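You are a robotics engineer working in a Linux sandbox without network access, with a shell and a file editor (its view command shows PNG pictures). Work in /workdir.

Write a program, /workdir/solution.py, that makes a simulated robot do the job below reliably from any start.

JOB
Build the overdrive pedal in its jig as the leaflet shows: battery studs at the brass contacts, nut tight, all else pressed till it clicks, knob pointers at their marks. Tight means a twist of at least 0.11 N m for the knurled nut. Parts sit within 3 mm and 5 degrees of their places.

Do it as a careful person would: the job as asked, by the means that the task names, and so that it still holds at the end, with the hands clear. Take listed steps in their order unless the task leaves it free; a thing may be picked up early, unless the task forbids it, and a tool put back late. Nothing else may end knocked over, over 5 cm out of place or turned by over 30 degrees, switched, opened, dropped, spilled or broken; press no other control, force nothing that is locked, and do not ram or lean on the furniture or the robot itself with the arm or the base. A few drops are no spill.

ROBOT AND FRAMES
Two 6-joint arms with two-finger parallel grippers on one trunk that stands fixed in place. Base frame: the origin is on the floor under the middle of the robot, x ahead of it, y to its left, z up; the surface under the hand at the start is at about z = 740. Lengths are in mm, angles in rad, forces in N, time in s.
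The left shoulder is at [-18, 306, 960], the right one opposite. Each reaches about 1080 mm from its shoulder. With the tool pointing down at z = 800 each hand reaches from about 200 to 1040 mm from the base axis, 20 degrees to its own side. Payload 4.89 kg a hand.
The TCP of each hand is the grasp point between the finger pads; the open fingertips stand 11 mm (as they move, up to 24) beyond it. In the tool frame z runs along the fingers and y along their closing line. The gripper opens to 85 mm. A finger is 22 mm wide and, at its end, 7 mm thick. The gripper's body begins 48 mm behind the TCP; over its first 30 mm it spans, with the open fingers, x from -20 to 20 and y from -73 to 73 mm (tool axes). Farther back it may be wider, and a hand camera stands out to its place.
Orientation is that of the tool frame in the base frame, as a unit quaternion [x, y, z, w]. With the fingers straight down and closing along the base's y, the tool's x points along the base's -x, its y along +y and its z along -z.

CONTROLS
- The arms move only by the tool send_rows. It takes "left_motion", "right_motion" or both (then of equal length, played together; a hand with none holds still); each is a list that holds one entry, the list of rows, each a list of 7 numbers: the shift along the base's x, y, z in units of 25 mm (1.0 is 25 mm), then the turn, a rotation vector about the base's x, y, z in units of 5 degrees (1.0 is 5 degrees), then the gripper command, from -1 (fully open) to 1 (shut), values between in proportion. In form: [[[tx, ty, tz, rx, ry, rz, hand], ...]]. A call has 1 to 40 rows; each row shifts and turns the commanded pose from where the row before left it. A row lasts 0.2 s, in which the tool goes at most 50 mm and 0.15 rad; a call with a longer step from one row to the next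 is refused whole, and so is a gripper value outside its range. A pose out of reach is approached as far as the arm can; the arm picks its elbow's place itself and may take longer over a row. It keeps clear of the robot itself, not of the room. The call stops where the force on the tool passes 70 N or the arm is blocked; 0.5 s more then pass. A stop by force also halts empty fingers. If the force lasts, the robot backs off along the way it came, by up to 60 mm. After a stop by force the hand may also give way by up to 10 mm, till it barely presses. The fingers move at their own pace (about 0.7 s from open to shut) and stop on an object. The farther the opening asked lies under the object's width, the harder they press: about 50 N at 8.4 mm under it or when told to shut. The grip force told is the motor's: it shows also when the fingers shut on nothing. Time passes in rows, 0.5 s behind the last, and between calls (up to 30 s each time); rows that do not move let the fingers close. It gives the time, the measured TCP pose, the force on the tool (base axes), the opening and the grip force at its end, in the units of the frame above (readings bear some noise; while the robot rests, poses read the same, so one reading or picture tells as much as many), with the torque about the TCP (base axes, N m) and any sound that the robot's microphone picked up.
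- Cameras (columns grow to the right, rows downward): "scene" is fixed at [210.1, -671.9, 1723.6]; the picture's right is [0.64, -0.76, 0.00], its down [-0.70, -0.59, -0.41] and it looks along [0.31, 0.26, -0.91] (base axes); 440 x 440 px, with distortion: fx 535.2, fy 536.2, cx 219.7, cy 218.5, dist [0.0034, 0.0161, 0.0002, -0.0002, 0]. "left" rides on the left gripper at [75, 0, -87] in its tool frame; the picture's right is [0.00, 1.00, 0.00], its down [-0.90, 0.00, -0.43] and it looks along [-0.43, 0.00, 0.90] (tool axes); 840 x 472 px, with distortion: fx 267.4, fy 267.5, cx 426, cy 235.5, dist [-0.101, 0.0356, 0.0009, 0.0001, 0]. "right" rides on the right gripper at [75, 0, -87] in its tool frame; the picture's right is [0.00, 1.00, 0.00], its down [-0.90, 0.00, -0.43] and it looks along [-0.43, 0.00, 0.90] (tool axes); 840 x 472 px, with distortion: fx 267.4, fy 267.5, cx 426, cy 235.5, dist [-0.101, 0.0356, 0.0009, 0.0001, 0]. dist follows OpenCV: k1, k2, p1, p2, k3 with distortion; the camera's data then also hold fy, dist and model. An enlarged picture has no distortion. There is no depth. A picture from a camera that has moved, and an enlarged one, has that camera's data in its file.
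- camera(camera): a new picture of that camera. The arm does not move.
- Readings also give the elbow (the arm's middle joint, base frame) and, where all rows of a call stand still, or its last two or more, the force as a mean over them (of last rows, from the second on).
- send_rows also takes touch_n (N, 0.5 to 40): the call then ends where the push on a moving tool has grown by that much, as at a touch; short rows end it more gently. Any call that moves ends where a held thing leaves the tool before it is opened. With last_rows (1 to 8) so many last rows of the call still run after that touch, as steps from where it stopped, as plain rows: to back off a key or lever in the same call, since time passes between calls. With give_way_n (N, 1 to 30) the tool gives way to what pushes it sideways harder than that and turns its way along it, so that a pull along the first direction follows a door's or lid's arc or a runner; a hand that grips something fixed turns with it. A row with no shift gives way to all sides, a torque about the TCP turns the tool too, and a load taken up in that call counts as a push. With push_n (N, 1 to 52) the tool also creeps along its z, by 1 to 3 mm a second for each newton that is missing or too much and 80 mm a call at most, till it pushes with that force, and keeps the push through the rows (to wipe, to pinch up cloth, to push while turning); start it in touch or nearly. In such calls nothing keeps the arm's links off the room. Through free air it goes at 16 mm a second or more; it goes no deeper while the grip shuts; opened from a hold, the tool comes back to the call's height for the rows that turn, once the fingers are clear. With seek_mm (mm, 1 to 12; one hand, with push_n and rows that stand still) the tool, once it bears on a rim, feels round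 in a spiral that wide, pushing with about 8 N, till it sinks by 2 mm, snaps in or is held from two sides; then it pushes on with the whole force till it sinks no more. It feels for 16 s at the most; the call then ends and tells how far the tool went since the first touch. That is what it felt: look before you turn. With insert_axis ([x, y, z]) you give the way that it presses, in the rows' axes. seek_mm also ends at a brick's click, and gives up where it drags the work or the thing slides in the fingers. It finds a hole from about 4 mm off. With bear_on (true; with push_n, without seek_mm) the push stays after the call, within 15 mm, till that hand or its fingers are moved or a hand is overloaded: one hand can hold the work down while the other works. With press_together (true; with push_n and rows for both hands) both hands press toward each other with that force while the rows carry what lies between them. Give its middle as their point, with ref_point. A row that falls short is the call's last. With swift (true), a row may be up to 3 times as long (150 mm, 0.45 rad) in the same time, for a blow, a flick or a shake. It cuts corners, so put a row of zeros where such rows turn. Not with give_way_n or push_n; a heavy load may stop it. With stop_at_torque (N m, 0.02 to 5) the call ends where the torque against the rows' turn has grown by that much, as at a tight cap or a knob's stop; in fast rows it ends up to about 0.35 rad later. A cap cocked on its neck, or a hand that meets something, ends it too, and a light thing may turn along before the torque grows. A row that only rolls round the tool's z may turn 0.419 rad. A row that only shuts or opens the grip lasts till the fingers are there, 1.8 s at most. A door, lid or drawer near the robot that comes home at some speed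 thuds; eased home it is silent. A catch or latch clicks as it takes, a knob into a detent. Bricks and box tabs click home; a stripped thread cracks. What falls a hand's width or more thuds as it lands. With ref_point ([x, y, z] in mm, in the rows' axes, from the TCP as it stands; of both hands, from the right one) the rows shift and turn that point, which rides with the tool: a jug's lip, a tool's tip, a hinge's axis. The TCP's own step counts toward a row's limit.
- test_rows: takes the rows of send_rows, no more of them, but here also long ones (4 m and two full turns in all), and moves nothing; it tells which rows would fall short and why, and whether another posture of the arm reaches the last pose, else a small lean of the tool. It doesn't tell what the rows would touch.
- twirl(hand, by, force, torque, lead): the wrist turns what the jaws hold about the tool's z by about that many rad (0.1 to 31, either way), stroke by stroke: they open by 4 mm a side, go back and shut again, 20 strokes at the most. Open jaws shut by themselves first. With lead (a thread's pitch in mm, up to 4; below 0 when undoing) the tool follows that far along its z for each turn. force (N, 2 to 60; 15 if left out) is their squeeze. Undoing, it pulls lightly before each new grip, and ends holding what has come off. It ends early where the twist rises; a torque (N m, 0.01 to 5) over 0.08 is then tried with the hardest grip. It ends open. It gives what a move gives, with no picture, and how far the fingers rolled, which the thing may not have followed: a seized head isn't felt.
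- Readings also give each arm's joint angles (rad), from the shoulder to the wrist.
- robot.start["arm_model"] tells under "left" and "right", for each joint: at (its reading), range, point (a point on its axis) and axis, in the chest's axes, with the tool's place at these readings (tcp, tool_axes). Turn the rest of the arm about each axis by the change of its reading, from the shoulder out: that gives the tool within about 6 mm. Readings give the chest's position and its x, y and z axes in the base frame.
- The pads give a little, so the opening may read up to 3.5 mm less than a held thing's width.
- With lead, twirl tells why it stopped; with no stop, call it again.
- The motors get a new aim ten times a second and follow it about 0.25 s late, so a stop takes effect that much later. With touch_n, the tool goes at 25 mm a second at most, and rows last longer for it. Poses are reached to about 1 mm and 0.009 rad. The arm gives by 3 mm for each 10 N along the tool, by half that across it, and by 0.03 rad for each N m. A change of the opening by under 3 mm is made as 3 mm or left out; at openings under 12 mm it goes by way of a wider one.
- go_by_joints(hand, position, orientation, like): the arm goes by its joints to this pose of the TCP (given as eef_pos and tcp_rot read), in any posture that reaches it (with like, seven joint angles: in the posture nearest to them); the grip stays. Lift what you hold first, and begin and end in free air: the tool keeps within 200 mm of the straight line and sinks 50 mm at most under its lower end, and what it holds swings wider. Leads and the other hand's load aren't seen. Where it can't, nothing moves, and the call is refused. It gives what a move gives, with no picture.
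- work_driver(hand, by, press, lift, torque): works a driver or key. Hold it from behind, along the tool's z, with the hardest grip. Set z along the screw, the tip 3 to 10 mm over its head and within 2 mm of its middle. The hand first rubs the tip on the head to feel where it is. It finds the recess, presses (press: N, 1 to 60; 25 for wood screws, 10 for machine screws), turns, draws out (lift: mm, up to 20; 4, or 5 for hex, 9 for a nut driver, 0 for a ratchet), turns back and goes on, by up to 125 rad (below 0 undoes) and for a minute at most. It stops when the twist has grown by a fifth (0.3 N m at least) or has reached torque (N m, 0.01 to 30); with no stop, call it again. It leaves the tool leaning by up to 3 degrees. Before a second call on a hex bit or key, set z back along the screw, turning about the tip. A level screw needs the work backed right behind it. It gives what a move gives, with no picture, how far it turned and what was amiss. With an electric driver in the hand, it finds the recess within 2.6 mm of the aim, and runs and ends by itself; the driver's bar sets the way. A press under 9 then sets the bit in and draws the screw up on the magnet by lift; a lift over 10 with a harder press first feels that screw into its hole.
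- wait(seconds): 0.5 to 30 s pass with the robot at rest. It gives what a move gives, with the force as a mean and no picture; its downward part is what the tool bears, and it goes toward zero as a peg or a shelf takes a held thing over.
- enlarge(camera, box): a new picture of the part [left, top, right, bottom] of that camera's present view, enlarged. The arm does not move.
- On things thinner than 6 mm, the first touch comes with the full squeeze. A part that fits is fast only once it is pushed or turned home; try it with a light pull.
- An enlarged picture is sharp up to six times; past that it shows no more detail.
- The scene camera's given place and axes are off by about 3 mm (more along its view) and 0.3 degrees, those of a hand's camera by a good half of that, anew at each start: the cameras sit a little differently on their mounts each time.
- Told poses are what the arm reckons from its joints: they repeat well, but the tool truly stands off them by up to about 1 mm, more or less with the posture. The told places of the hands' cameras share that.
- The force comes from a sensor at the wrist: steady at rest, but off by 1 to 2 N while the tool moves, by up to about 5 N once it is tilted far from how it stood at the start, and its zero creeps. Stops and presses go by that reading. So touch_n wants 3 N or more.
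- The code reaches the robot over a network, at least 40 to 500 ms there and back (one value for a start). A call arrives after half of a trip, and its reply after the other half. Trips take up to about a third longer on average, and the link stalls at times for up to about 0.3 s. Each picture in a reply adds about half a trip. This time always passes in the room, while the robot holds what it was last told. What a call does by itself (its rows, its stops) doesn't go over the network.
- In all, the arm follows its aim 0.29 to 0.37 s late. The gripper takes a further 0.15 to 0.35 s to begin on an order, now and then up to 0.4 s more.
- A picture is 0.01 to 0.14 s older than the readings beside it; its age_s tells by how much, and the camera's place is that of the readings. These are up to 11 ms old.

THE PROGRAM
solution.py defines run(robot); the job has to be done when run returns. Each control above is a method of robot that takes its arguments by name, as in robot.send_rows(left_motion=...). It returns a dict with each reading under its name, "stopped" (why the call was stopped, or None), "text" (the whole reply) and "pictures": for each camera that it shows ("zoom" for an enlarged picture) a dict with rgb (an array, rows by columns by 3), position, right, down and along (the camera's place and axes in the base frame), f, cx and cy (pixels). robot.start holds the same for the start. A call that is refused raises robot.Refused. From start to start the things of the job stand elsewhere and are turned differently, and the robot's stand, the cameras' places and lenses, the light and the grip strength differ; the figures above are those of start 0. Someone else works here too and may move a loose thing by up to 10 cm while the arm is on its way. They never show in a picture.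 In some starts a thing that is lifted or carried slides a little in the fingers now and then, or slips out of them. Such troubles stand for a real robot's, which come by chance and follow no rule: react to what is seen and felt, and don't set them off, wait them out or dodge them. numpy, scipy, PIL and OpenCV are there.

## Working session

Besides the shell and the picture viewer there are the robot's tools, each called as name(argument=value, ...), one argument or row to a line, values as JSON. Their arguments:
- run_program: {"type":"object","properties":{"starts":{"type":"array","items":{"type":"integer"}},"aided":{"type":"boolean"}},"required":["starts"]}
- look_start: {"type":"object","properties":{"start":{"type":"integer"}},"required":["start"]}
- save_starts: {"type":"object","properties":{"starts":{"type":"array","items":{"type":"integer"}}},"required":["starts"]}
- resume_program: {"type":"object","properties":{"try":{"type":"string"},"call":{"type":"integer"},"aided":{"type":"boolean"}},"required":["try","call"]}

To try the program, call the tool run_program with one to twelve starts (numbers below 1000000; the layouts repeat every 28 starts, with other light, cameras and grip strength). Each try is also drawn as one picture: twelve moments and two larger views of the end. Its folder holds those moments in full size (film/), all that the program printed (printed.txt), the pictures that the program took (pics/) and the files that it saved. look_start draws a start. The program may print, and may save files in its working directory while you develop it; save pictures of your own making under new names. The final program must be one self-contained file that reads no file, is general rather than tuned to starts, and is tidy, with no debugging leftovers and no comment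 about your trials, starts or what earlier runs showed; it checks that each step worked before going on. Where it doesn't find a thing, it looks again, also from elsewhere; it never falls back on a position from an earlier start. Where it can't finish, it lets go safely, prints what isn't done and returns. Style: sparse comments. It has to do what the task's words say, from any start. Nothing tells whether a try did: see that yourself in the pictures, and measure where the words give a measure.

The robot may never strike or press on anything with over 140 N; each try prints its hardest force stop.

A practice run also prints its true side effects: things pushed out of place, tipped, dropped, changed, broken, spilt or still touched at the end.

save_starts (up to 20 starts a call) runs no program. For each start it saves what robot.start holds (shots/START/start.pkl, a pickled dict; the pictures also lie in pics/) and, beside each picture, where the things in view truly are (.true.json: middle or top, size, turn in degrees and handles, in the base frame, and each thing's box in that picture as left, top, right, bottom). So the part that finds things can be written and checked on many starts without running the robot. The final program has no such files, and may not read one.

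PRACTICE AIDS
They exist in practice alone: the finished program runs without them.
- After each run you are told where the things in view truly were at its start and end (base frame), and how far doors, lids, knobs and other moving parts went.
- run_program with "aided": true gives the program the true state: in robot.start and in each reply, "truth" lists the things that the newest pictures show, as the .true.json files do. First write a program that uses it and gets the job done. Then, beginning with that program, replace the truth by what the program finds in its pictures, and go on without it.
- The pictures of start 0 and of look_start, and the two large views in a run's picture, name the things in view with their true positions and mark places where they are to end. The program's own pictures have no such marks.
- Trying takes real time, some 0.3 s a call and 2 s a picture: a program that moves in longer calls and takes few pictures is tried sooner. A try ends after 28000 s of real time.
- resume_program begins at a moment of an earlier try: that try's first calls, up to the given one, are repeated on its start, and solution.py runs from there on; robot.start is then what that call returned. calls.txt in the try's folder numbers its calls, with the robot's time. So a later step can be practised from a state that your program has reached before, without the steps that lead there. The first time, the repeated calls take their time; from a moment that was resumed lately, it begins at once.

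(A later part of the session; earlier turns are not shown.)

```bash
cd /workdir && cat src/c_plan.py src/d_arm.py src/e_bench.py
```

```text
# ---------------------------------------------------------------- pictures laid flat on the bench

class Sheet:
    """A level grid of points, on which pictures are laid flat."""

    def __init__(self, frame, xs, ys, cell):
        self.frame, self.corner, self.cell = frame, np.array([xs[0], ys[0]]), cell
        x, y = np.meshgrid(np.arange(*xs, cell), np.arange(*ys, cell))
        self.points = apply(frame, np.stack([x, y, 0 * x], -1))

    def blur(self, image, mm):
        return cv2.GaussianBlur(np.asarray(image, np.float32), (0, 0), mm / self.cell)

    def lay(self, view, image):
        """An image that goes with a view, laid on the grid."""
        pitch = self.cell * view.f / np.linalg.norm(self.frame[:3, 3] - view.eye)
        return sample(cv2.GaussianBlur(np.float32(image), (0, 0), max(0.4 * pitch, 0.5)), view.project(self.points)[0])

    def seen(self, view):
        uv, _ = view.project(self.points)
        seen = np.all((uv > 8) & (uv < np.array(view.rgb.shape[1::-1]) - 9), axis=-1)
        seen[seen] = view.shows(self.points[seen])
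        return seen

    def covered(self, points, eye):
        """The cells that a convex thing hides from an eye."""
        points, eye = apply(inv(self.frame), points), apply(inv(self.frame), eye)
        ground = eye + (points - eye) * eye[2] / np.maximum(eye[2] - points[:, 2:], 0.2 * eye[2])
        hull = cv2.convexHull(np.round((ground[:, :2] - self.corner) / self.cell).astype(np.int32))
        return cv2.fillConvexPoly(np.zeros(self.points.shape[:2], np.uint8), hull, 1) > 0

    def find(self, views, weights, template, radius, yaws):
        """The pose at which a template of signs best fits the contrast in a mix of the colours."""
        contrast = np.zeros(self.points.shape[:2], np.float32)
        for view in views:
            mix, seen = self.lay(view, np.log(view.rgb + 12.0) @ weights), self.seen(view)
            contrast += np.tanh(4 * (mix - self.blur(mix * seen, 40) / (self.blur(seen, 40) + 1e-3))) * seen
        steps = np.arange(-(radius // self.cell), radius // self.cell + 1) * self.cell
        found = []
        for yaw in yaws:
            kernel = template(*np.moveaxis(np.stack(np.meshgrid(steps, steps), -1) @ rot(Z * yaw)[:2, :2], -1, 0))
            score = cv2.filter2D(contrast, -1, np.float32(kernel / np.abs(kernel).sum()), borderType=cv2.BORDER_CONSTANT)
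            best = np.unravel_index(score.argmax(), score.shape)
            found.append((score[best], pose(self.points[best], self.frame[:3, :3] @ rot(Z * yaw))))
        return max(found, key=lambda f: f[0])[1]


def mat_template(x, y):
    mat = np.maximum(np.abs(x) - MAT_X[1], np.abs(y - np.mean(MAT_Y)) - np.ptp(MAT_Y) / 2)
    plate = np.maximum(np.abs(x) - 30, np.abs(y) - 65)
    return np.sign(mat) * (np.abs(mat) < 25) - 2 * np.sign(plate) * (np.abs(plate) < 15)


def leaflet_template(x, y):
    return np.sign(np.maximum(np.abs(x) - LEAFLET[0], -y)) * (np.abs(y) < 16) * (np.abs(x) < LEAFLET[0] + 25)


def find_mat(views):
    """The jig's rough pose, its far end away from the robot."""
    sheet = Sheet(pose(Z * (TABLE + MAT_THICK)), (50, 1400), (-1100, 1100), 5.0)
    T = sheet.find(views, (2, 0, -1), mat_template, 390, np.arange(0, 360, 3) * DEG)
    if T[:2, 1] @ T[:2, 3] < 0:
        T = T @ turn(Z * np.pi, Y * np.mean(MAT_Y))
    return T


def find_leaflet(views, jig):
    sheet = Sheet(shifted(jig, -Z * MAT_THICK), (-480, 480), (MAT_Y[1] + 4, 330), 3.0)
    T = sheet.find(views, (1, 0, -1), leaflet_template, 240, np.arange(-36, 37, 1.5) * DEG) @ pose(Y * LEAFLET[1])
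    shape = leaflet_shape()
    T = max((T @ pose(X * x) for x in range(-150, 151, 5)), key=lambda U: support(shape, U, views, within=3.5)[0])
    return fit(shape, T, views, (12, 8, 5, 3), prior=(T, (15, 15, 0.5, 0.002, 0.002, 0.05), np.eye(3)))


def best_views(views, point):
    """Of the views from each viewpoint, the one that has a point nearest to its middle."""
    chosen = {}
    for view in views:
        uv = view.project(point)[0]
        margin, key = np.minimum(uv, np.array(view.rgb.shape[1::-1]) - uv).min(), tuple(np.round(view.eye))
        if margin > chosen.get(key, (5,))[0]:
            chosen[key] = margin, view
    return [view for _, view in chosen.values()]


def sharp_edges(view, jig, letters):
    """Structure tensor of a picture's sharp edges; the mat's outline is played down, its lettering weighs as given."""
    scale = view.f / np.linalg.norm(view.eye - jig[:3, 3])
    image = cv2.GaussianBlur(np.log(view.rgb + np.float32(20)), (0, 0), 0.9)
    gx, gy = (cv2.Sobel(image, -1, *d) * scale / 8 for d in ((1, 0), (0, 1)))
    tensor = cv2.merge([g.sum(-1) for g in (gx * gx, gx * gy, gy * gy)])
    energy = tensor[..., :1] + tensor[..., 2:]
    outline, lettering = ([np.int32(view.project(apply(jig, s.points))[0])] for s in (mat_outline(), LETTERING))
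    share = cv2.fillPoly(np.ones(energy.shape[:2], np.float32), lettering, letters)
    share = cv2.polylines(share, outline, True, 0.08, int(6 * scale))
    return tensor * share[..., None] * energy / (energy ** 2 + 0.12 ** 4)


class Overview:
    """Where on the bench sharp-cornered things of a part's colour lie, with what is known already blanked out."""

    def __init__(self, views, jig):
        self.sheet = sheet = Sheet(shifted(jig, Z * 4), (-480, 480), (-260, 260), 2.5)
        x, y, _ = np.moveaxis(apply(inv(jig), sheet.points), -1, 0)
        off_mat = np.hypot(x - x.clip(*MAT_X), y - y.clip(*MAT_Y))
        self.layers, self.chance = [], 0.4 + 0.6 * np.exp(-(off_mat / 60) ** 2)
        for view in views:
            colours, free = sheet.lay(view, np.log(view.rgb + 12.0)), sheet.seen(view)
            if (free & (off_mat == 0)).sum() < 300:
                continue
            colours -= np.median(colours[free & (off_mat == 0)], axis=0)
            wooden = ((colours[..., 0] - colours[..., 2] > 0.2) & free).sum(1) >= 0.4 * free.sum(1)
            free &= (ndimage.binary_erosion(wooden, iterations=3) & (y[:, 0] > -240))[:, None] | (y > MAT_Y[0] - 20)
            ray = view.eye - sheet.points
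            weight = free * (ray[..., 2] / np.linalg.norm(ray, axis=-1)) ** 4
            tensors = [sheet.lay(view, sharp_edges(v, jig, letters)) for v, letters in ((view, 0.08), (view.dimmed(), 0.6))]
            self.layers.append((view.eye, colours, tensors, weight, free))

    def blank(self, points):
        for eye, *_, free in self.layers:
            free &= ~ndimage.binary_dilation(self.sheet.covered(points, eye))

    def spots(self, part, count):
        sheet, size = self.sheet, 0.4 * part.radius
        total, weights = 0.0, 1e-3
        for _, colours, tensors, weight, free in self.layers:
            xx, xy, yy = np.moveaxis(sheet.blur(tensors[part.dark] * free[..., None], 1.5 * size), -1, 0)
            corners = np.sqrt(np.maximum((xx + yy) / 2 - np.hypot((xx - yy) / 2, xy), 0))
            like = part.likeness(colours) * free
            about = sheet.blur(like, 4 * size) / (sheet.blur(free, 4 * size) + 1e-3)
            total = total + weight * free * corners * np.maximum(sheet.blur(like, size) - 0.5 * about, 0)
            weights = weights + weight * (0.2 + 0.8 * free)
        score = self.chance * total / weights
        for _ in range(count):
            best = np.unravel_index(score.argmax(), score.shape)
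            yield score[best], sheet.points[best]
            score[np.linalg.norm(sheet.points - sheet.points[best], axis=-1) < 1.5 * part.radius] = -1


# ---------------------------------------------------------------- arms

GIVE = 0.15  # mm for each newton across the tool, twice that along it
FOLDED = 2.78  # the elbow angle at which the forearm meets the shoulder


class Kinematics:
    """Forward and inverse kinematics of one arm, in the posture family that it starts in."""

    def __init__(self, model, chest):
        real = [i for i, a in enumerate(model['axis']) if np.linalg.norm(a) > 0.5]
        self.points = apply(chest, np.array(model['point'])[real])
        self.axes = np.array([unit(chest[:3, :3] @ model['axis'][i]) for i in real])
        self.zero = np.array(model['at'])[real]
        self.limits = np.array(model['range'])[real]
        self.limits[2, 1] = min(self.limits[2, 1], FOLDED)
        self.tool = chest @ pose(model['tcp'], Rotation.from_matrix(np.transpose(model['tool_axes'])).as_matrix())
        p, a = self.points, self.axes
        self.base, self.handed = p[0], np.sign(a[5] @ self.tool[:3, 2])
        self.wrist = p[5] + a[5] * ((p[4] - p[5]) @ a[5])
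        self.offset = (self.wrist - p[0]) @ a[1]
        self.ahead = np.cross(a[1], Z) * np.sign(np.cross(a[1], Z) @ (self.wrist - p[0]))

    def balls(self, T):
        """Balls (x, y, z, radius) along the forearm and wrist."""
        p, n = self.points, self.axes[1]
        line = [p[2] + n * ((p[3] - p[2]) @ n), p[3], p[4], self.wrist, p[5]]
        moved = np.eye(4)
        for i, q in enumerate(self.inverse(T)[:5] - self.zero[:5]):
            moved = moved @ turn(self.axes[i] * q, p[i])
            for k in {2: (0, 1), 3: (2, 3), 4: (4,)}.get(i, ()):
                line[k] = apply(moved, line[k])
        along = [(a + (b - a) * s, 60) for a, b in zip(line[:3], line[1:4]) for s in (0.4, 0.7, 1)]
        return np.array([(*point, radius) for point, radius in along + [((line[3] + line[4]) / 2, 45)]])

    def inverse(self, T):
        p, a, n = self.points, self.axes, self.axes[1]
        G = T @ inv(self.tool)
        to_wrist = (apply(G, self.wrist) - p[0]) * (1, 1, 0)
        radial = to_wrist @ to_wrist - self.offset ** 2
        if radial < 100 ** 2:
            return None
        q = np.zeros(6)
        q[0] = angle_about(a[0], self.ahead * np.sqrt(radial) + n * self.offset, to_wrist)
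        G = turn(-a[0] * q[0], p[0]) @ G
        roll_axis = G[:3, :3] @ a[5]
        if abs(roll_axis @ n) > 0.95:
            return None
        pitch = angle_about(n, np.cross(n, a[5]), np.cross(n, roll_axis))
        rest = rot(-n * pitch) @ G[:3, :3]
        q[4] = angle_about(a[4], a[5], rest @ a[5])
        q[5] = angle_about(a[5], n, rot(-a[4] * q[4]) @ rest @ n)
        goal = apply(G, self.wrist) + rot(n * pitch) @ (p[3] - self.wrist) - p[1]
        upper, fore, goal = (v - n * (v @ n) for v in (p[2] - p[1], p[3] - p[2], goal))
        bend = (goal @ goal - upper @ upper - fore @ fore) / (2 * np.linalg.norm(upper) * np.linalg.norm(fore))
        if abs(bend) > 1:
            return None
        bent = angle_about(n, upper, fore)
        elbow = np.sign(bent) * np.arccos(bend) - bent
        shoulder = angle_about(n, upper + rot(n * elbow) @ fore, goal)
        q[1:4] = np.array([shoulder, elbow, pitch - shoulder - elbow]) * np.sign(a[1:4] @ n)
        middle = self.limits.mean(axis=1)
        return wrap(q + self.zero - middle) + middle

    def reaches(self, T, slack=1.0):
        q = self.inverse(T)
        margin = np.array([0.1, 0.1, 0.03, 0.1, 0.1, 0.06]) * slack
        return (q is not None and q[2] > 0.2 * slack + 0.1
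                and bool(np.all((q > self.limits[:, 0] + margin) & (q < self.limits[:, 1] - margin))))

    def path(self, start, goal, step):
        """Poses along a straight line; the roll goes the way round that the wrist allows."""
        q0, q1 = self.inverse(start), self.inverse(goal)
        lean = rotvec(swing(start[:3, 2], goal[:3, 2]))
        roll = angle_about(goal[:3, 2], rot(lean) @ start[:3, 0], goal[:3, 0])
        if q0 is not None and q1 is not None:
            wanted = (q1[5] - q0[5]) * self.handed
            roll = wanted + wrap(roll - wanted)
        shift = goal[:3, 3] - start[:3, 3]
        count = int(np.ceil(max(np.linalg.norm(shift) / step, np.hypot(np.linalg.norm(lean), roll) / 0.13, 1)))
        return [pose(start[:3, 3] + shift * s, rot(lean * s) @ start[:3, :3] @ rot(Z * roll * s))
                for s in np.arange(1, count + 1) / count]


class Arm:
    """One arm with its gripper and camera. aim is the commanded pose, tool the measured one."""

    def __init__(self, robot, side, readings):
        self.robot, self.side, self.readings = robot, side, readings
        start = robot.start
        chest = pose(start['chest position'], np.transpose(start['chest axes']))
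        self.kin = Kinematics(start['arm_model'][side], chest)
        self.aim = self.tool
        self.grip = -1.0
        self.lens = start['pictures'][side]
        self.told_mount = inv(self.kin.tool) @ camera_pose(self.lens)
        self.mount = self.told_mount
        self.calibrated = False
        self.snaps = self.pops = 0

    @property
    def tool(self):
        R = Rotation.from_quat(self.readings[self.side + '_tcp_rot']).as_matrix()
        return pose(self.readings[self.side + '_eef_pos'], R)

    @property
    def width(self):
        return self.readings[self.side + '_grip_width']

    @property
    def force(self):
        return np.array(self.readings[self.side + '_wrist_force'])

    @property
    def twist(self):
        """The torque against a clockwise roll."""
        return -float(self.tool[:3, 2] @ self.readings[self.side + '_moment'])

    @property
    def wrist(self):
        """The last joint's angle, growing with a clockwise roll."""
        return self.readings[self.side + '_joint angles'][-1] * self.kin.handed

    def call(self, control, **arguments):
        try:
            reply = getattr(self.robot, control)(**arguments)
        except self.robot.Refused as refusal:
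            raise Trouble(f'{control} was refused: {refusal}')
        self.readings.update(reply)
        sounds = ' '.join(line for line in reply['text'].splitlines() if line.startswith('heard'))
        self.snaps += sounds.count('snap') + sounds.count('click')
        self.pops += sounds.count('pop')
        return reply

    def send(self, poses, **options):
        """Plays a list of poses, each a row; gives the reply of the last call."""
        for first in range(0, len(poses), 40):
            rows = []
            for T in poses[first:first + 40]:
                spin = rotvec(T[:3, :3] @ self.aim[:3, :3].T)
                rows.append([*map(float, (T - self.aim)[:3, 3] / 25), *map(float, spin / (5 * DEG)), self.grip])
                self.aim = T
            reply = self.call('send_rows', **{self.side + '_motion': [rows]}, **options)
            if not self.settle(reply['stopped'] or 'push_n' in options):
                break
        return reply

    def settle(self, afresh):
        """Draws the reckoned aim to what is measured, less the arm's give; tells whether the two agreed."""
        tool, force = self.tool, self.force
        if np.linalg.norm(force) > 3 and (afresh or np.linalg.norm(force) > 8):
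            tool = shifted(tool, -GIVE * (force + tool[:3, 2] * (force @ tool[:3, 2])))
        shift, spin = (tool - self.aim)[:3, 3], rotvec(tool @ inv(self.aim))
        agreed = not afresh and np.linalg.norm(shift) < 4 and np.linalg.norm(spin) < 0.05
        share = 0.6 if agreed else 1.0
        self.aim = pose(self.aim[:3, 3] + share * shift, rot(share * spin) @ self.aim[:3, :3])
        return agreed

    def route(self, goals, step):
        poses = []
        for goal in goals:
            poses += self.kin.path(poses[-1] if poses else self.aim, goal, step)
        return poses

    def move(self, *goals, step=40.0, **options):
        return self.send(self.route(goals, step), **options)

    def trim(self, goal, within=0.45):
        """Repeats a short move till the hand stands where it should."""
        for _ in range(3):
            if np.linalg.norm((self.tool - goal)[:3, 3]) > within:
                self.move(goal)

    def push(self, force, rows=4):
        """Pushes down. Bending under the load, the arm would drag its hand outward; that is made up for."""
        outward = unit((self.tool[:3, 3] - self.kin.base) * (1, 1, 0))
        sideways = self.force * (1, 1, 0) - 0.25 * outward * (force - self.force[2])
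        return self.send([shifted(self.aim, GIVE * sideways * min(k / 2, 1)) for k in range(1, rows + 1)], push_n=force)

    def roll(self, by, step=0.4, **options):
        count = int(np.ceil(abs(by) / step - 1e-6)) or 1
        return self.send([self.aim @ turn(Z * by * (i + 1) / count) for i in range(count)], **options)

    def set_width(self, width):
        self.grip = float(np.clip(1 - width / 42.5, -1, 1))
        return self.send([self.aim])

    def view(self, point, radius):
        """An enlarged picture of what lies within radius of a point."""
        x, y, depth = apply(inv(self.tool @ self.mount), point)
        lens = self.lens
        r2 = (x * x + y * y) / depth ** 2
        scale = lens['f'] * (1 + lens['dist'][0] * r2 + lens['dist'][1] * r2 * r2) / depth
        half = np.clip(radius * scale * np.sqrt(1 + r2), 36, 230)
        rows, columns = lens['rgb'].shape[:2]
        u = np.clip(lens['cx'] + x * scale, half, columns - half)
        v = np.clip(lens['cy'] + y * scale, half, rows - half)
        box = [int(u - half), int(v - half), int(u + half), int(v + half)]
        picture = self.call('enlarge', camera=self.side, box=box)['pictures']['zoom']
        tool = camera_pose(picture) @ inv(self.told_mount)
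        return View(picture, tool @ self.mount, tool, self.width)

    def whole_view(self):
        picture = self.call('camera', camera=self.side)['pictures'][self.side]
        return whole_view(picture, camera_pose(picture) @ inv(self.told_mount), self.width)

    def eye_at(self, eye, yaw, lean):
        """The tool pose that puts the camera at a point."""
        R = hand_axes(yaw, lean)
        return pose(eye - R @ self.mount[:3, 3], R)


# ---------------------------------------------------------------- the bench and moving over it

CROSSING = 70.0  # above the mat, clear of the finished pedal


class Bench:
    """What is known of the table and the things on it, and safe moves among them."""

    def __init__(self, robot):
        readings = dict(robot.start)
        self.arms = [Arm(robot, side, readings) for side in ('right', 'left')]
        self.arm = None
        self.jig = self.plate = self.leaflet = None
        self.mat, self.built = mat_shape(), plate_shape()
        self.parts = kit()
        self.load = None

    def loose(self, without=None):
        return [part for part in self.parts if part is not without and part.pose is not None and not part.fitted]

    def gaps(self, points, without=None):
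        """How far each point is from everything on the table, one part left out."""
        if self.jig is None:
            return points[:, 2] - TABLE - LEAFLET[2]
        local = apply(inv(self.jig), points)
        gaps = [local[:, 2] + MAT_THICK, self.mat.distance(local), self.built.distance(apply(inv(self.plate), points))]
        if self.leaflet is None:
            beside, before, up = -1e3, MAT_Y[1] - local[:, 1], local[:, 2] + MAT_THICK
        else:
            x, y, up = apply(inv(self.leaflet), points).T
            beside, before = np.abs(x) - LEAFLET[0], np.abs(y) - LEAFLET[1]
        slope = unit((LEAFLET[2], LEAFLET[1]))
        gaps.append(np.maximum(np.maximum(beside, up - LEAFLET[2]), before * slope[0] + up * slope[1]) - 4)
        gaps += [part.shape.distance(apply(inv(part.pose), points)) - part.doubt for part in self.loose(without)]
        return np.min(gaps, axis=0)

    def clearance(self, arm, T, width):
        """The least gap around the arm, its hand and what it carries."""
        if not arm.kin.reaches(T, 0.5):
            return -np.inf
        hand, links = hand_balls(width), arm.kin.balls(T)
        points = np.vstack([hand[:, :3], finger_points(width)[::3]] + ([] if self.load is None else [self.load]))
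        gaps = self.gaps(np.vstack([links[:, :3], apply(T, points)]))
        gaps[:len(links) + len(hand)] -= np.r_[links[:, 3], hand[:, 3]]
        return gaps.min()

    def lowest(self, T, width):
        return apply(T, finger_points(width) if self.load is None else self.load)[:, 2].min()

    def way(self, goal, width):
        """The first clear way to a pose, as its corners: up, across (perhaps by the mat's front) and down."""
        arm = self.arm
        start, floor = arm.aim, TABLE + MAT_THICK + CROSSING
        for more, detour in itertools.product((0, 40, 100, 200, 300), ([], [start, goal], [goal])):
            ends = [shifted(T, Z * (more + max(floor - self.lowest(T, width), 0))) for T in (start, goal)]
            if detour and self.jig is not None:
                front = (*apply(self.jig, (0, MAT_Y[0], 0))[:2], max(T[2, 3] for T in ends))
                ends[1:1] = [pose(front, T[:3, :3]) for T in detour]
            corners = [start, *ends, goal]
            needs = [min(10, self.clearance(arm, T, width) - 1) for T in (start, goal)]
            needs[1:1] = [10] * (len(ends) - 1)
            if all(self.clearance(arm, T, width) >= need
                   for a, b, need in zip(corners, corners[1:], needs) for T in arm.kin.path(a, b, 30.0)):
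                return corners
        raise Trouble('no clear way was found')

    def travel(self, goal, width=None):
        """Goes to a pose, halting at each corner of the way and feeling its way where there is little room."""
        arm = self.arm
        span = max(arm.width, width or 0)
        corners = self.way(goal, span)
        for before, T in zip(corners, corners[1:]):
            if before is corners[1] and width is not None:
                arm.grip = float(np.clip(1 - width / 42.5, -1, 1))
            if before is corners[1] or np.abs(T - before).max() > 1e-3:
                tight = min(self.clearance(arm, U, arm.width) for U in (before, T)) < 10
                reply = arm.move(T, step=5, touch_n=10) if tight else arm.send(arm.route([T], 45) + [T])
                if reply['stopped'] or np.linalg.norm((arm.tool - T)[:3, 3]) > 6:
                    raise Trouble(f'a move ended early: {reply["stopped"]}')

    def use(self, arm):
        """Makes one arm the working one, with the other folded out of its way."""
        if arm is self.arm:
            return
        self.arm = next(a for a in self.arms if a is not arm)
        outward = np.sign(self.arm.kin.base[1]) * 50 * DEG
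        self.travel(pose(self.arm.kin.base + 420 * level(outward) + Z * 190, hand_axes(outward / 2)))
        self.arm = arm

    def stand(self, arm, eyes, yaws, leans):
        """The first pose that is within reach and clear, with the camera at one of the given points."""
        for lean, eye, yaw in itertools.product(leans, eyes, yaws):
            T = arm.eye_at(eye, yaw, lean * DEG)
            if arm.kin.reaches(T) and self.clearance(arm, T, 85) > 15:
                return T
        return None
```

```bash
cd /workdir && cat src/f_find.py src/g_grasp.py
```

```text
# ---------------------------------------------------------------- finding things

class Scout(Bench):
    """Finds the jig, the leaflet and the loose parts."""

    def sweep(self, x, y=-180):
        """Pictures of the whole mat from high above a point of it."""
        arm, far = self.arm, heading(self.jig[:3, 1])
        eyes = [apply(self.jig, (x * share, y - back, 400)) for share in (1, 0.6, 0.2) for back in (0, 50, 100)]
        T = self.stand(arm, eyes, [far], (10, 20, 30))
        if T is None:
            raise Trouble('the mat is out of reach')
        self.travel(T, 85)
        return [arm.view(apply(self.jig, (*p, 0)), 135) for p in itertools.product((-300, 0, 300), (-105, 115))]

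    def find_jig(self, start):
        """Finds the mat in the first pictures, or in new ones, and fits the jig on it; gives the pictures used."""
        wide = [whole_view(start['pictures'][arm.side], arm.tool, arm.width) for arm in self.arms]
        wide.append(whole_view(start['pictures']['scene'], pose(Z * 9000), 0))
        shape = mat_shape().include(self.built, (0, 0, 0))
        for bearing in (0, -35, 35, -70, None):
            self.jig = self.plate = T = find_mat(wide)
            try:
                self.use(min(self.arms, key=lambda arm: np.linalg.norm(arm.kin.base - T[:3, 3])))
                views = self.sweep(-160)
                wide.append(self.arm.whole_view())
                for seen, reaches in ((wide[-1:], (30, 20, 12, 8)), (views, (6, 4, 2.5, 1.5))):
                    T = fit(shape, T, seen, reaches, prior=(T, (30, 30, 1, 0.002, 0.002, 0.2), np.eye(3)))
                if support(self.built, T, views, within=1.0)[0] > 0.25:
                    self.jig = self.plate = T
                    return views, wide[-1]
            except Trouble as trouble:
                print(f'looking for the jig: {trouble}')
            if bearing is not None:
                self.jig = None
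                self.use(self.arms[bearing > 0])
                self.travel(pose(450 * level(bearing * DEG) + Z * 1120, hand_axes(bearing * DEG, 10 * DEG)))
                wide.append(self.arm.whole_view())
        raise Trouble('the jig was not found')

    def calibrate(self):
        """Finds how the working arm's camera really sits, from three sides of the jig."""
        arm, far, views = self.arm, heading(self.jig[:3, 1]), []
        for yaw, eye in ((60, (110, -65, 180)), (0, (0, -30, 220)), (-60, (-110, -65, 180))):
            eyes = [apply(self.jig, eye) - back * level(far) for back in (0, 40, 80, 120)]
            T = self.stand(arm, eyes, [far + yaw * DEG, far + yaw * DEG / 2], (0, 10, 20, 30))
            if T is not None:
                self.travel(T, 85)
                views.append(arm.view(self.plate[:3, 3] + Z * self.built.centre[2], 90))
        if len(views) > 1:
            self.plate, arm.mount = adjust_mount(self.built, self.plate, views, arm.told_mount)
        arm.calibrated = True
        return views

    def refit_jig(self):
        """Takes the poses of mat and plate anew, in case they have been pushed; what lies there goes along."""
        shape, views = mat_shape().include(self.built, (0, 0, 0)), self.sweep(0)
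        prior = self.jig, (30, 30, 0.5, 0.002, 0.002, 0.1), np.eye(3)
        moved = fit(shape, self.jig, views, (20, 12, 8, 5, 3, 1.5), prior=prior) @ inv(self.jig)
        if np.linalg.norm(apply(moved, self.jig[:3, 3]) - self.jig[:3, 3]) + 300 * np.linalg.norm(rotvec(moved)) > 3:
            self.jig, self.plate = moved @ self.jig, moved @ self.plate
            for part in self.loose():
                part.pose, part.doubt = moved @ part.pose, max(part.doubt, 4.0)
        self.calibrate()

    def take_up(self, arm):
        self.use(arm)
        if not arm.calibrated:
            self.calibrate()

    def look_round(self, start):
        views, first = self.find_jig(start)
        views += self.sweep(160)
        wide = [first, self.arm.whole_view()]
        self.leaflet = find_leaflet(wide, self.jig)
        close = self.calibrate()
        for view in views + wide:
            view.camera = view.tool @ self.arm.mount
        prior = self.plate, (1, 1, 0.1, 0.001, 0.001, 0.02), np.eye(3)
        self.jig = fit(self.mat, self.plate, views + close, (4, 2.5, 1.5), prior=prior)
        self.leaflet = find_leaflet(wide, self.jig)
        self.locate(views)

    def survey(self, again=0):
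        """Looks for all the loose parts anew, each time from other places."""
        places = [(-160, -180), (160, -180), (-230, -40), (230, -40), (-60, -60), (60, -260)]
        self.locate([view for k in (0, 1) for view in self.sweep(*places[(2 * again + k) % len(places)])])

    def locate(self, views):
        """Gives each loose part its likeliest pose in a set of pictures, the plainest parts first."""
        overview = Overview(views, self.jig)
        overview.blank(apply(self.jig, np.vstack([jig_shape().points, self.built.points])))
        overview.blank(apply(self.leaflet, leaflet_shape().points))
        for bar in BARS:
            overview.blank(apply(self.jig, list(itertools.product(*bar))))
        wanted = [part for part in self.parts if not part.fitted]
        for part in wanted:
            part.pose = None
        for part in sorted(wanted, key=lambda p: (-(p.radius // 20), -p.colour.std(), -p.colour.mean())):
            spots = [(score, spot) for score, spot in overview.spots(part, 6) if score > 0.015 and best_views(views, spot)
                     and sum(np.linalg.norm((spot - miss)[:2]) < 12 for miss in part.misses) < 2]
            guesses = []
            for score, spot in spots[:4]:
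                if score > 0.4 * spots[0][0]:
                    weight, T = self.match(part, best_views(views, spot), spot, 6 + 0.35 * part.radius)
                    guesses.append((score ** 2 * (max(weight, 0) + 30), T))
            part.guesses = [T for _, T in sorted(guesses, key=lambda guess: -guess[0])]
            if part.guesses:
                part.pose, part.doubt = part.guesses.pop(0), 2.0
                overview.blank(apply(part.pose, part.shape.points))

    def lookouts(self, arm, part):
        """Two poses that show a part from close by on either side."""
        centre, R, far = part.centre, part.pose[:3, :3], heading(self.jig[:3, 1])
        telling = R[:, 2] if abs(R[2, 2]) < 0.5 else R[:, 1] * (part.name == 'chip')
        yaws = far + np.array([0, 30, -30, 60, -60, 90, -90]) * DEG
        yaws = sorted(yaws, key=lambda yaw: abs(level(yaw) @ telling) > 0.55)
        height = 160 + part.radius
        for lean, yaw in itertools.product((0, 12, 24, 36), yaws):
            eyes = [centre + rot(Z * yaw) @ (-50 - 2.5 * lean, side * 100, height) for side in (1, -1)]
            poses = [self.stand(arm, [eye], [yaw], [lean]) for eye in eyes]
            if all(T is not None for T in poses):
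                return sorted(poses, key=lambda T: np.linalg.norm((T - arm.aim)[:3, 3]))
        return None

    def close_look(self, part):
        """Takes a part's pose from close by; tells whether it was there."""
        for arm in sorted(self.arms, key=lambda arm: arm is not self.arm):
            if self.lookouts(arm, part):
                self.take_up(arm)
                break
        else:
            return False
        views = []
        for T in self.lookouts(arm, part) or ():
            self.travel(T, 85)
            views.append(arm.view(part.centre, part.radius + part.doubt + 8))
        _, T = self.match(part, views, part.centre, 5 + part.doubt + part.cell)
        seen, count = support(part.shape, T, views, self.surroundings(part), 0.4)
        if seen < 0.37 or count < 0.5 * support(part.shape, T, views)[1] or self.gaps(apply(T, part.shape.points), part).min() < -6:
            return False
        part.pose, part.doubt, part.guesses, part.misses = T, 0.0, [], []
        return True

    def inspect(self, part):
        """Makes sure of a part's pose, searching for it if it is not where it was."""
        for again in range(5):
            if again:
                self.survey(again - 1)
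            while part.pose is not None:
                if self.close_look(part):
                    return
                part.misses.append(part.centre)
                part.pose, part.doubt = part.guesses.pop(0) if part.guesses else None, 5.0
        raise Lost('it was not found')

    def surroundings(self, without=None):
        return [(self.mat, self.jig), (self.built, self.plate)] + [(p.shape, p.pose) for p in self.loose(without)]

    def alight(self, part, T, views, others, reaches):
        """Fits a part, which lies flat unless there is something for it to lean on."""
        T = fit(part.shape, T, views, reaches, others)
        tilt = rotvec(swing(T[:3, :3] @ part.rest(T), Z))
        lying = turn(tilt, apply(T, part.shape.centre)) @ T
        points = apply(lying, part.shape.points)
        x, y, _ = apply(inv(self.jig), points).T
        outside = np.maximum(np.abs(x) - MAT_X[1], np.abs(y - np.mean(MAT_Y)) - np.ptp(MAT_Y) / 2)
        floor = self.jig[2, 3] - MAT_THICK * (outside.mean() > 0)
        landed = shifted(lying, Z * (floor - points[:, 2].min()))
        raised = apply(landed, part.shape.points) * (1, 1, 0) + Z * (floor + 4)
        if outside.min() > 2 or outside.max() < -2:
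            if all(shape.distance(apply(inv(U), raised)).min() > 2.5 for shape, U in others):
                return fit(part.shape, landed, views, reaches, others, (landed, (9, 9, 0.3, 0.002, 0.002, 0.4), np.eye(3)))
        if np.linalg.norm(tilt) * part.radius < 2.2:
            return fit(part.shape, lying, views, reaches, others, (lying, (9, 9, 2, 0.002, 0.002, 0.4), np.eye(3)))
        return T

    def match(self, part, views, spot, reach):
        """The best pose of a part near a spot, with the evidence for it."""
        others = [(shape, T) for shape, T in self.surroundings(part)
                  if shape.distance(apply(inv(T), [spot]))[0] < part.radius + reach + 50]
        views = [view.dimmed() if part.dark else view for view in views]
        found = sorted(scan(part.body, part.attitudes, views, spot, reach, part.cell), key=lambda f: -f[0])
        columns, poses = slice(2, 3) if part.round else slice(0, 3), []
        for _, T in found:
            if len(poses) < 4 and all(np.abs(T - U)[:3, columns].max() > 0.35 for U in poses):
                poses.append(T)
        poses = [fit(part.body, T, views, (2 * part.cell, 1.4 * part.cell, 1.2), others) for T in poses]
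        poses.sort(key=lambda T: -evidence(part.body, T, views, 0.5, others))
        poses = [T @ twin for T in poses[:3] for twin in part.twins]
        poses.sort(key=lambda T: -evidence(part.shape, T, views, 0.7, others))
        poses = [self.alight(part, T, views, others, (2.2, 1.4, 0.9)) for T in poses[:6]]
        scores = [evidence(part.shape, T, views, 0.35, others) for T in poses]
        scores = [s * (1 if abs(self.gaps(apply(T, part.shape.points), part).min()) < 5 else 0.3) for s, T in zip(scores, poses)]
        return max(scores), poses[np.argmax(scores)]


# ---------------------------------------------------------------- choosing grasps

class Grasp:
    """A way to hold a part. tool is the tool's pose in the part's frame, pick its pose on the bench."""

    def __init__(self, arm, closing, approach, tip, width, where):
        axes = np.column_stack([np.cross(closing, approach), closing, approach])
        self.arm, self.width = arm, width
        self.tool = pose(tip - approach * fingertip(width), axes)
        self.pick = where @ self.tool
        self.opening = self.release = None


def closings(part):
    """Each closing line of a part, both ways round, with the width, the middle and points of its faces."""
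    for line, width, middle, halves in part.pinches:
        face = np.array(list(itertools.product(*(np.linspace(-h, h, 2 * int(min(h, 7)) + 1) for h in halves))))
        headings = heading(part.pose[2]) + np.arange(90, 450, 15) * DEG
        for closing in map(level, headings) if part.round else (line, -line):
            yield closing, width, np.array(middle, float), face


def upward(T):
    """The steepest way up that slides between the pads."""
    return unit(Z - T[:3, 1] * T[2, 1])


class Planner(Scout):
    """Chooses how to take a part: straight to its seat, or first to a better place and attitude."""

    def __init__(self, robot):
        super().__init__(robot)
        self.random, self.setbacks = np.random.default_rng(0), 0

    def whim(self):
        """Noise for the scores, so that a plan that failed is not bound to be chosen again."""
        return self.random.normal() * min(self.setbacks, 3) * 0.5

    def room(self, arm, T, width, lift=50, slack=0.0):
        """The most room that the fingers can have on both sides at a pose, and the opening for it (None: no room)."""
        best = 0.0, None
        if arm.kin.reaches(T) and arm.kin.reaches(shifted(T, upward(T) * lift)):
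            hand = hand_balls(width)
            balls = np.vstack([np.column_stack([apply(T, hand[:, :3]), hand[:, 3]]), arm.kin.balls(T)])
            for spare in (4.5, 6.5, 8.5, 10.5) if (self.gaps(balls[:, :3]) - balls[:, 3]).min() > 7 else ():
                opening = width + spare + slack
                points = apply(T, finger_points(opening) + Z * (fingertip(width) - fingertip(opening)))
                gap, beside = self.gaps(np.vstack([points, points + Z * 2.5])).reshape(2, -1).min(1)
                if gap > 0.5 and min(spare / 2, beside) > max(best[0], 1.2):
                    best = min(spare / 2, beside), opening
        return best

    def to_seat(self, part, arm):
        """The best grasp from above that also has room at the seat, with the part's pose on the plate."""
        best = -np.inf, None
        for closing, width, middle, face in closings(part):
            if closing[2] or abs(part.pose[2, :3] @ closing) > 0.3 or part.pose[2, 2] < 0.7:
                continue
            side = np.cross(Z, closing)
            half = (face @ side).max()
            offsets = np.linspace(-1, 1, 7) * max(0.6 * half, 11 - half) if half else [0]
            for along, higher in itertools.product(offsets, (0, 1.5)):
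                grasp = Grasp(arm, closing, -Z, middle * (1, 1, 0) + side * along + Z * (part.tip + higher), width, part.pose)
                picking, grasp.opening = self.room(arm, grasp.pick, width)
                for seat in part.seats(grasp) if picking else ():
                    place = self.plate @ seat @ grasp.tool
                    placing, release = self.room(arm, place, width, part.lead_in + 30)
                    if placing:
                        rolls = np.diff([arm.kin.inverse(T)[5] for T in (arm.aim, grasp.pick, place)])
                        score = min(picking, 4) + min(placing, 4) + self.whim()
                        score -= 0.1 * abs(along) + 0.6 * higher + 0.15 * np.abs(rolls).sum()
                        if score > best[0]:
                            best, grasp.release = (score, (grasp, seat)), max(release - 2, width + 4.5)
        return best[1]

    def turnings(self, part):
        """Grasps from any side: the worth of each place for the fingertips, and what is to point up when let go."""
        points, up, small = part.shape.points, part.pose[2, :3], part.radius < 30
        across, deep = (g.reshape(-1, 1) for g in np.meshgrid(np.arange(-15, 15.1, 1.25), np.arange(-4, 12.1, 0.8)))
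        for closing, width, middle, face in closings(part):
            normal = X if closing[2] else Z
            side = np.cross(normal, closing)
            goals = [goal for goal in (normal, -normal, side, -side) if goal[2] > 0.5 or (goal[2] == 0 and up[2] < 0.5)]
            for a in np.arange(0, 360, 6) * DEG if abs(closing @ up) < 0.5 else ():
                approach = rot(closing * a) @ normal
                if approach @ up > -0.3 or (not small and approach[2] > -0.75):
                    continue
                wide = np.cross(closing, approach)
                tips = middle + across * wide + deep * approach
                held = (np.abs(face @ wide - across) < 10.2) & (face @ approach < deep - 0.7)
                count = held.sum(1, keepdims=True) + 1e-9
                hold = np.sqrt(12 * np.maximum(held @ face ** 2 / count - (held @ face / count) ** 2, 0).sum(1))
                firm = np.minimum(hold, 9) + 0.5 * np.log(count[:, 0] / count.max()) - 0.03 * np.abs(across[:, 0])
                for goal in goals:
                    steady = 0.55 * small * np.arctan2(np.ptp(points @ np.cross(closing, goal)), np.ptp(points @ goal))
                    for share in np.linspace(-1, 1, 7) if small else [0]:
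                        then = rot(closing * share * steady) @ goal
                        above = np.min([tips @ v - 11 * abs(wide @ v) - (points @ v).min() for v in (up, then)], axis=0)
                        usable = (above > 0.9) & (hold > 3.5)
                        if usable.any() and approach @ then < -0.3:
                            cost = 20 * (goal[2] == 0) + 2.5 * share ** 2 + self.whim()
                            cost += angle(approach, -up) ** 2 + angle(approach, -then) ** 2
                            worths = firm + 0.6 * np.minimum(above, 4) - cost
                            yield worths[usable], tips[usable], closing, approach, width, then

    def free_spots(self, part, arm):
        """Points of the mat within easy reach and with room around them for a part, those near the jig first."""
        ring = np.array([level(a * 30 * DEG) * r * (part.radius + 18) + Z * 6 for a in range(12) for r in (0.3, 0.65, 1)])
        spots = [(x, y, 0) for x, y in itertools.product(range(-270, 271, 30), range(-110, 71, 30))
                 if abs(x) < MAT_X[1] - part.radius and abs(y + 20) < 130 - part.radius]
        spots.sort(key=lambda spot: np.hypot(spot[0], spot[1] + 80) + 30 * self.whim())
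        return [spot for spot in apply(self.jig, spots)
                if np.linalg.norm((spot - arm.kin.base)[:2]) < 880 and self.gaps(spot + ring, part).min() > 5][:8]

    def landing(self, part, grasp, then, spots):
        """A pose on the mat, with the given direction up, in which the hand has room to leave the part."""
        R = swing(then, Z)
        first = heading(grasp.pick[:3, 1]) - heading(R @ grasp.tool[:3, 1])
        for spot, step in itertools.product(spots, sorted(range(-5, 7), key=abs)):
            P = pose(spot, rot(Z * (first + step * 30 * DEG)) @ R)
            P = shifted(P, -(P[:3, :3] @ part.shape.centre) * (1, 1, 0) - Z * (part.shape.points @ then).min())
            if self.room(grasp.arm, P @ grasp.tool, grasp.width, slack=2)[0] > 2:
                return P
        return None

    def takings(self, part, arm, worths, tips, closing, approach, width):
        """For one direction of the hand, the grasps with the most room: as the part lies, or levelling it."""
        corners = np.array(list(itertools.product((-11.5, 0, 11.5), np.array([-8, 0, 8]) + width / 2 + 3, (0, -8))))
        corners = np.vstack([corners, corners * (1, -1, 1)]) @ (np.cross(closing, approach), closing, approach)
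        line = part.pose[:3, :3] @ closing
        levelled = turn(rotvec(swing(line, line * (1, 1, 0))), part.centre) @ part.pose
        for where, slack in [(part.pose, 0)] + [(levelled, abs(line[2]) * 30)] * bool(0.08 < abs(line[2]) < 0.4):
            if arm.kin.reaches(Grasp(arm, closing, approach, tips[0], width, where).pick, 0):
                gaps = self.gaps(apply(where, (tips[:, None] + corners).reshape(-1, 3)), part).reshape(len(tips), -1).min(1)
                scores = np.where(gaps > 0.6, worths - 0.7 * np.maximum(2.5 - gaps, 0) - 0.4 * slack, -np.inf)
                grasp = Grasp(arm, closing, approach, tips[scores.argmax()], width, where)
                yield scores.max(), grasp, slack

    def to_mat(self, part, arm):
        """The best way to set a part down in the open and nearer to upright: its worth, the grasp and the new pose."""
        spots, hopeless, best = self.free_spots(part, arm), set(), (-np.inf, None, None)
        for worths, tips, closing, approach, width, then in sorted(self.turnings(part), key=lambda t: -t[0].max()):
            better = worths > best[0] + 0.3
            lean = round(angle_about(closing, -then, approach) / (3 * DEG))
            if lean in hopeless or not better.any():
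                continue
            for score, grasp, slack in self.takings(part, arm, worths[better], tips[better], closing, approach, width):
                grasp.opening = self.room(arm, grasp.pick, width, slack=slack)[1] if score > best[0] else None
                if grasp.opening:
                    P = self.landing(part, grasp, then, spots)
                    if P is None:
                        hopeless.add(lean)
                    else:
                        best = score, grasp, P
        return best
```

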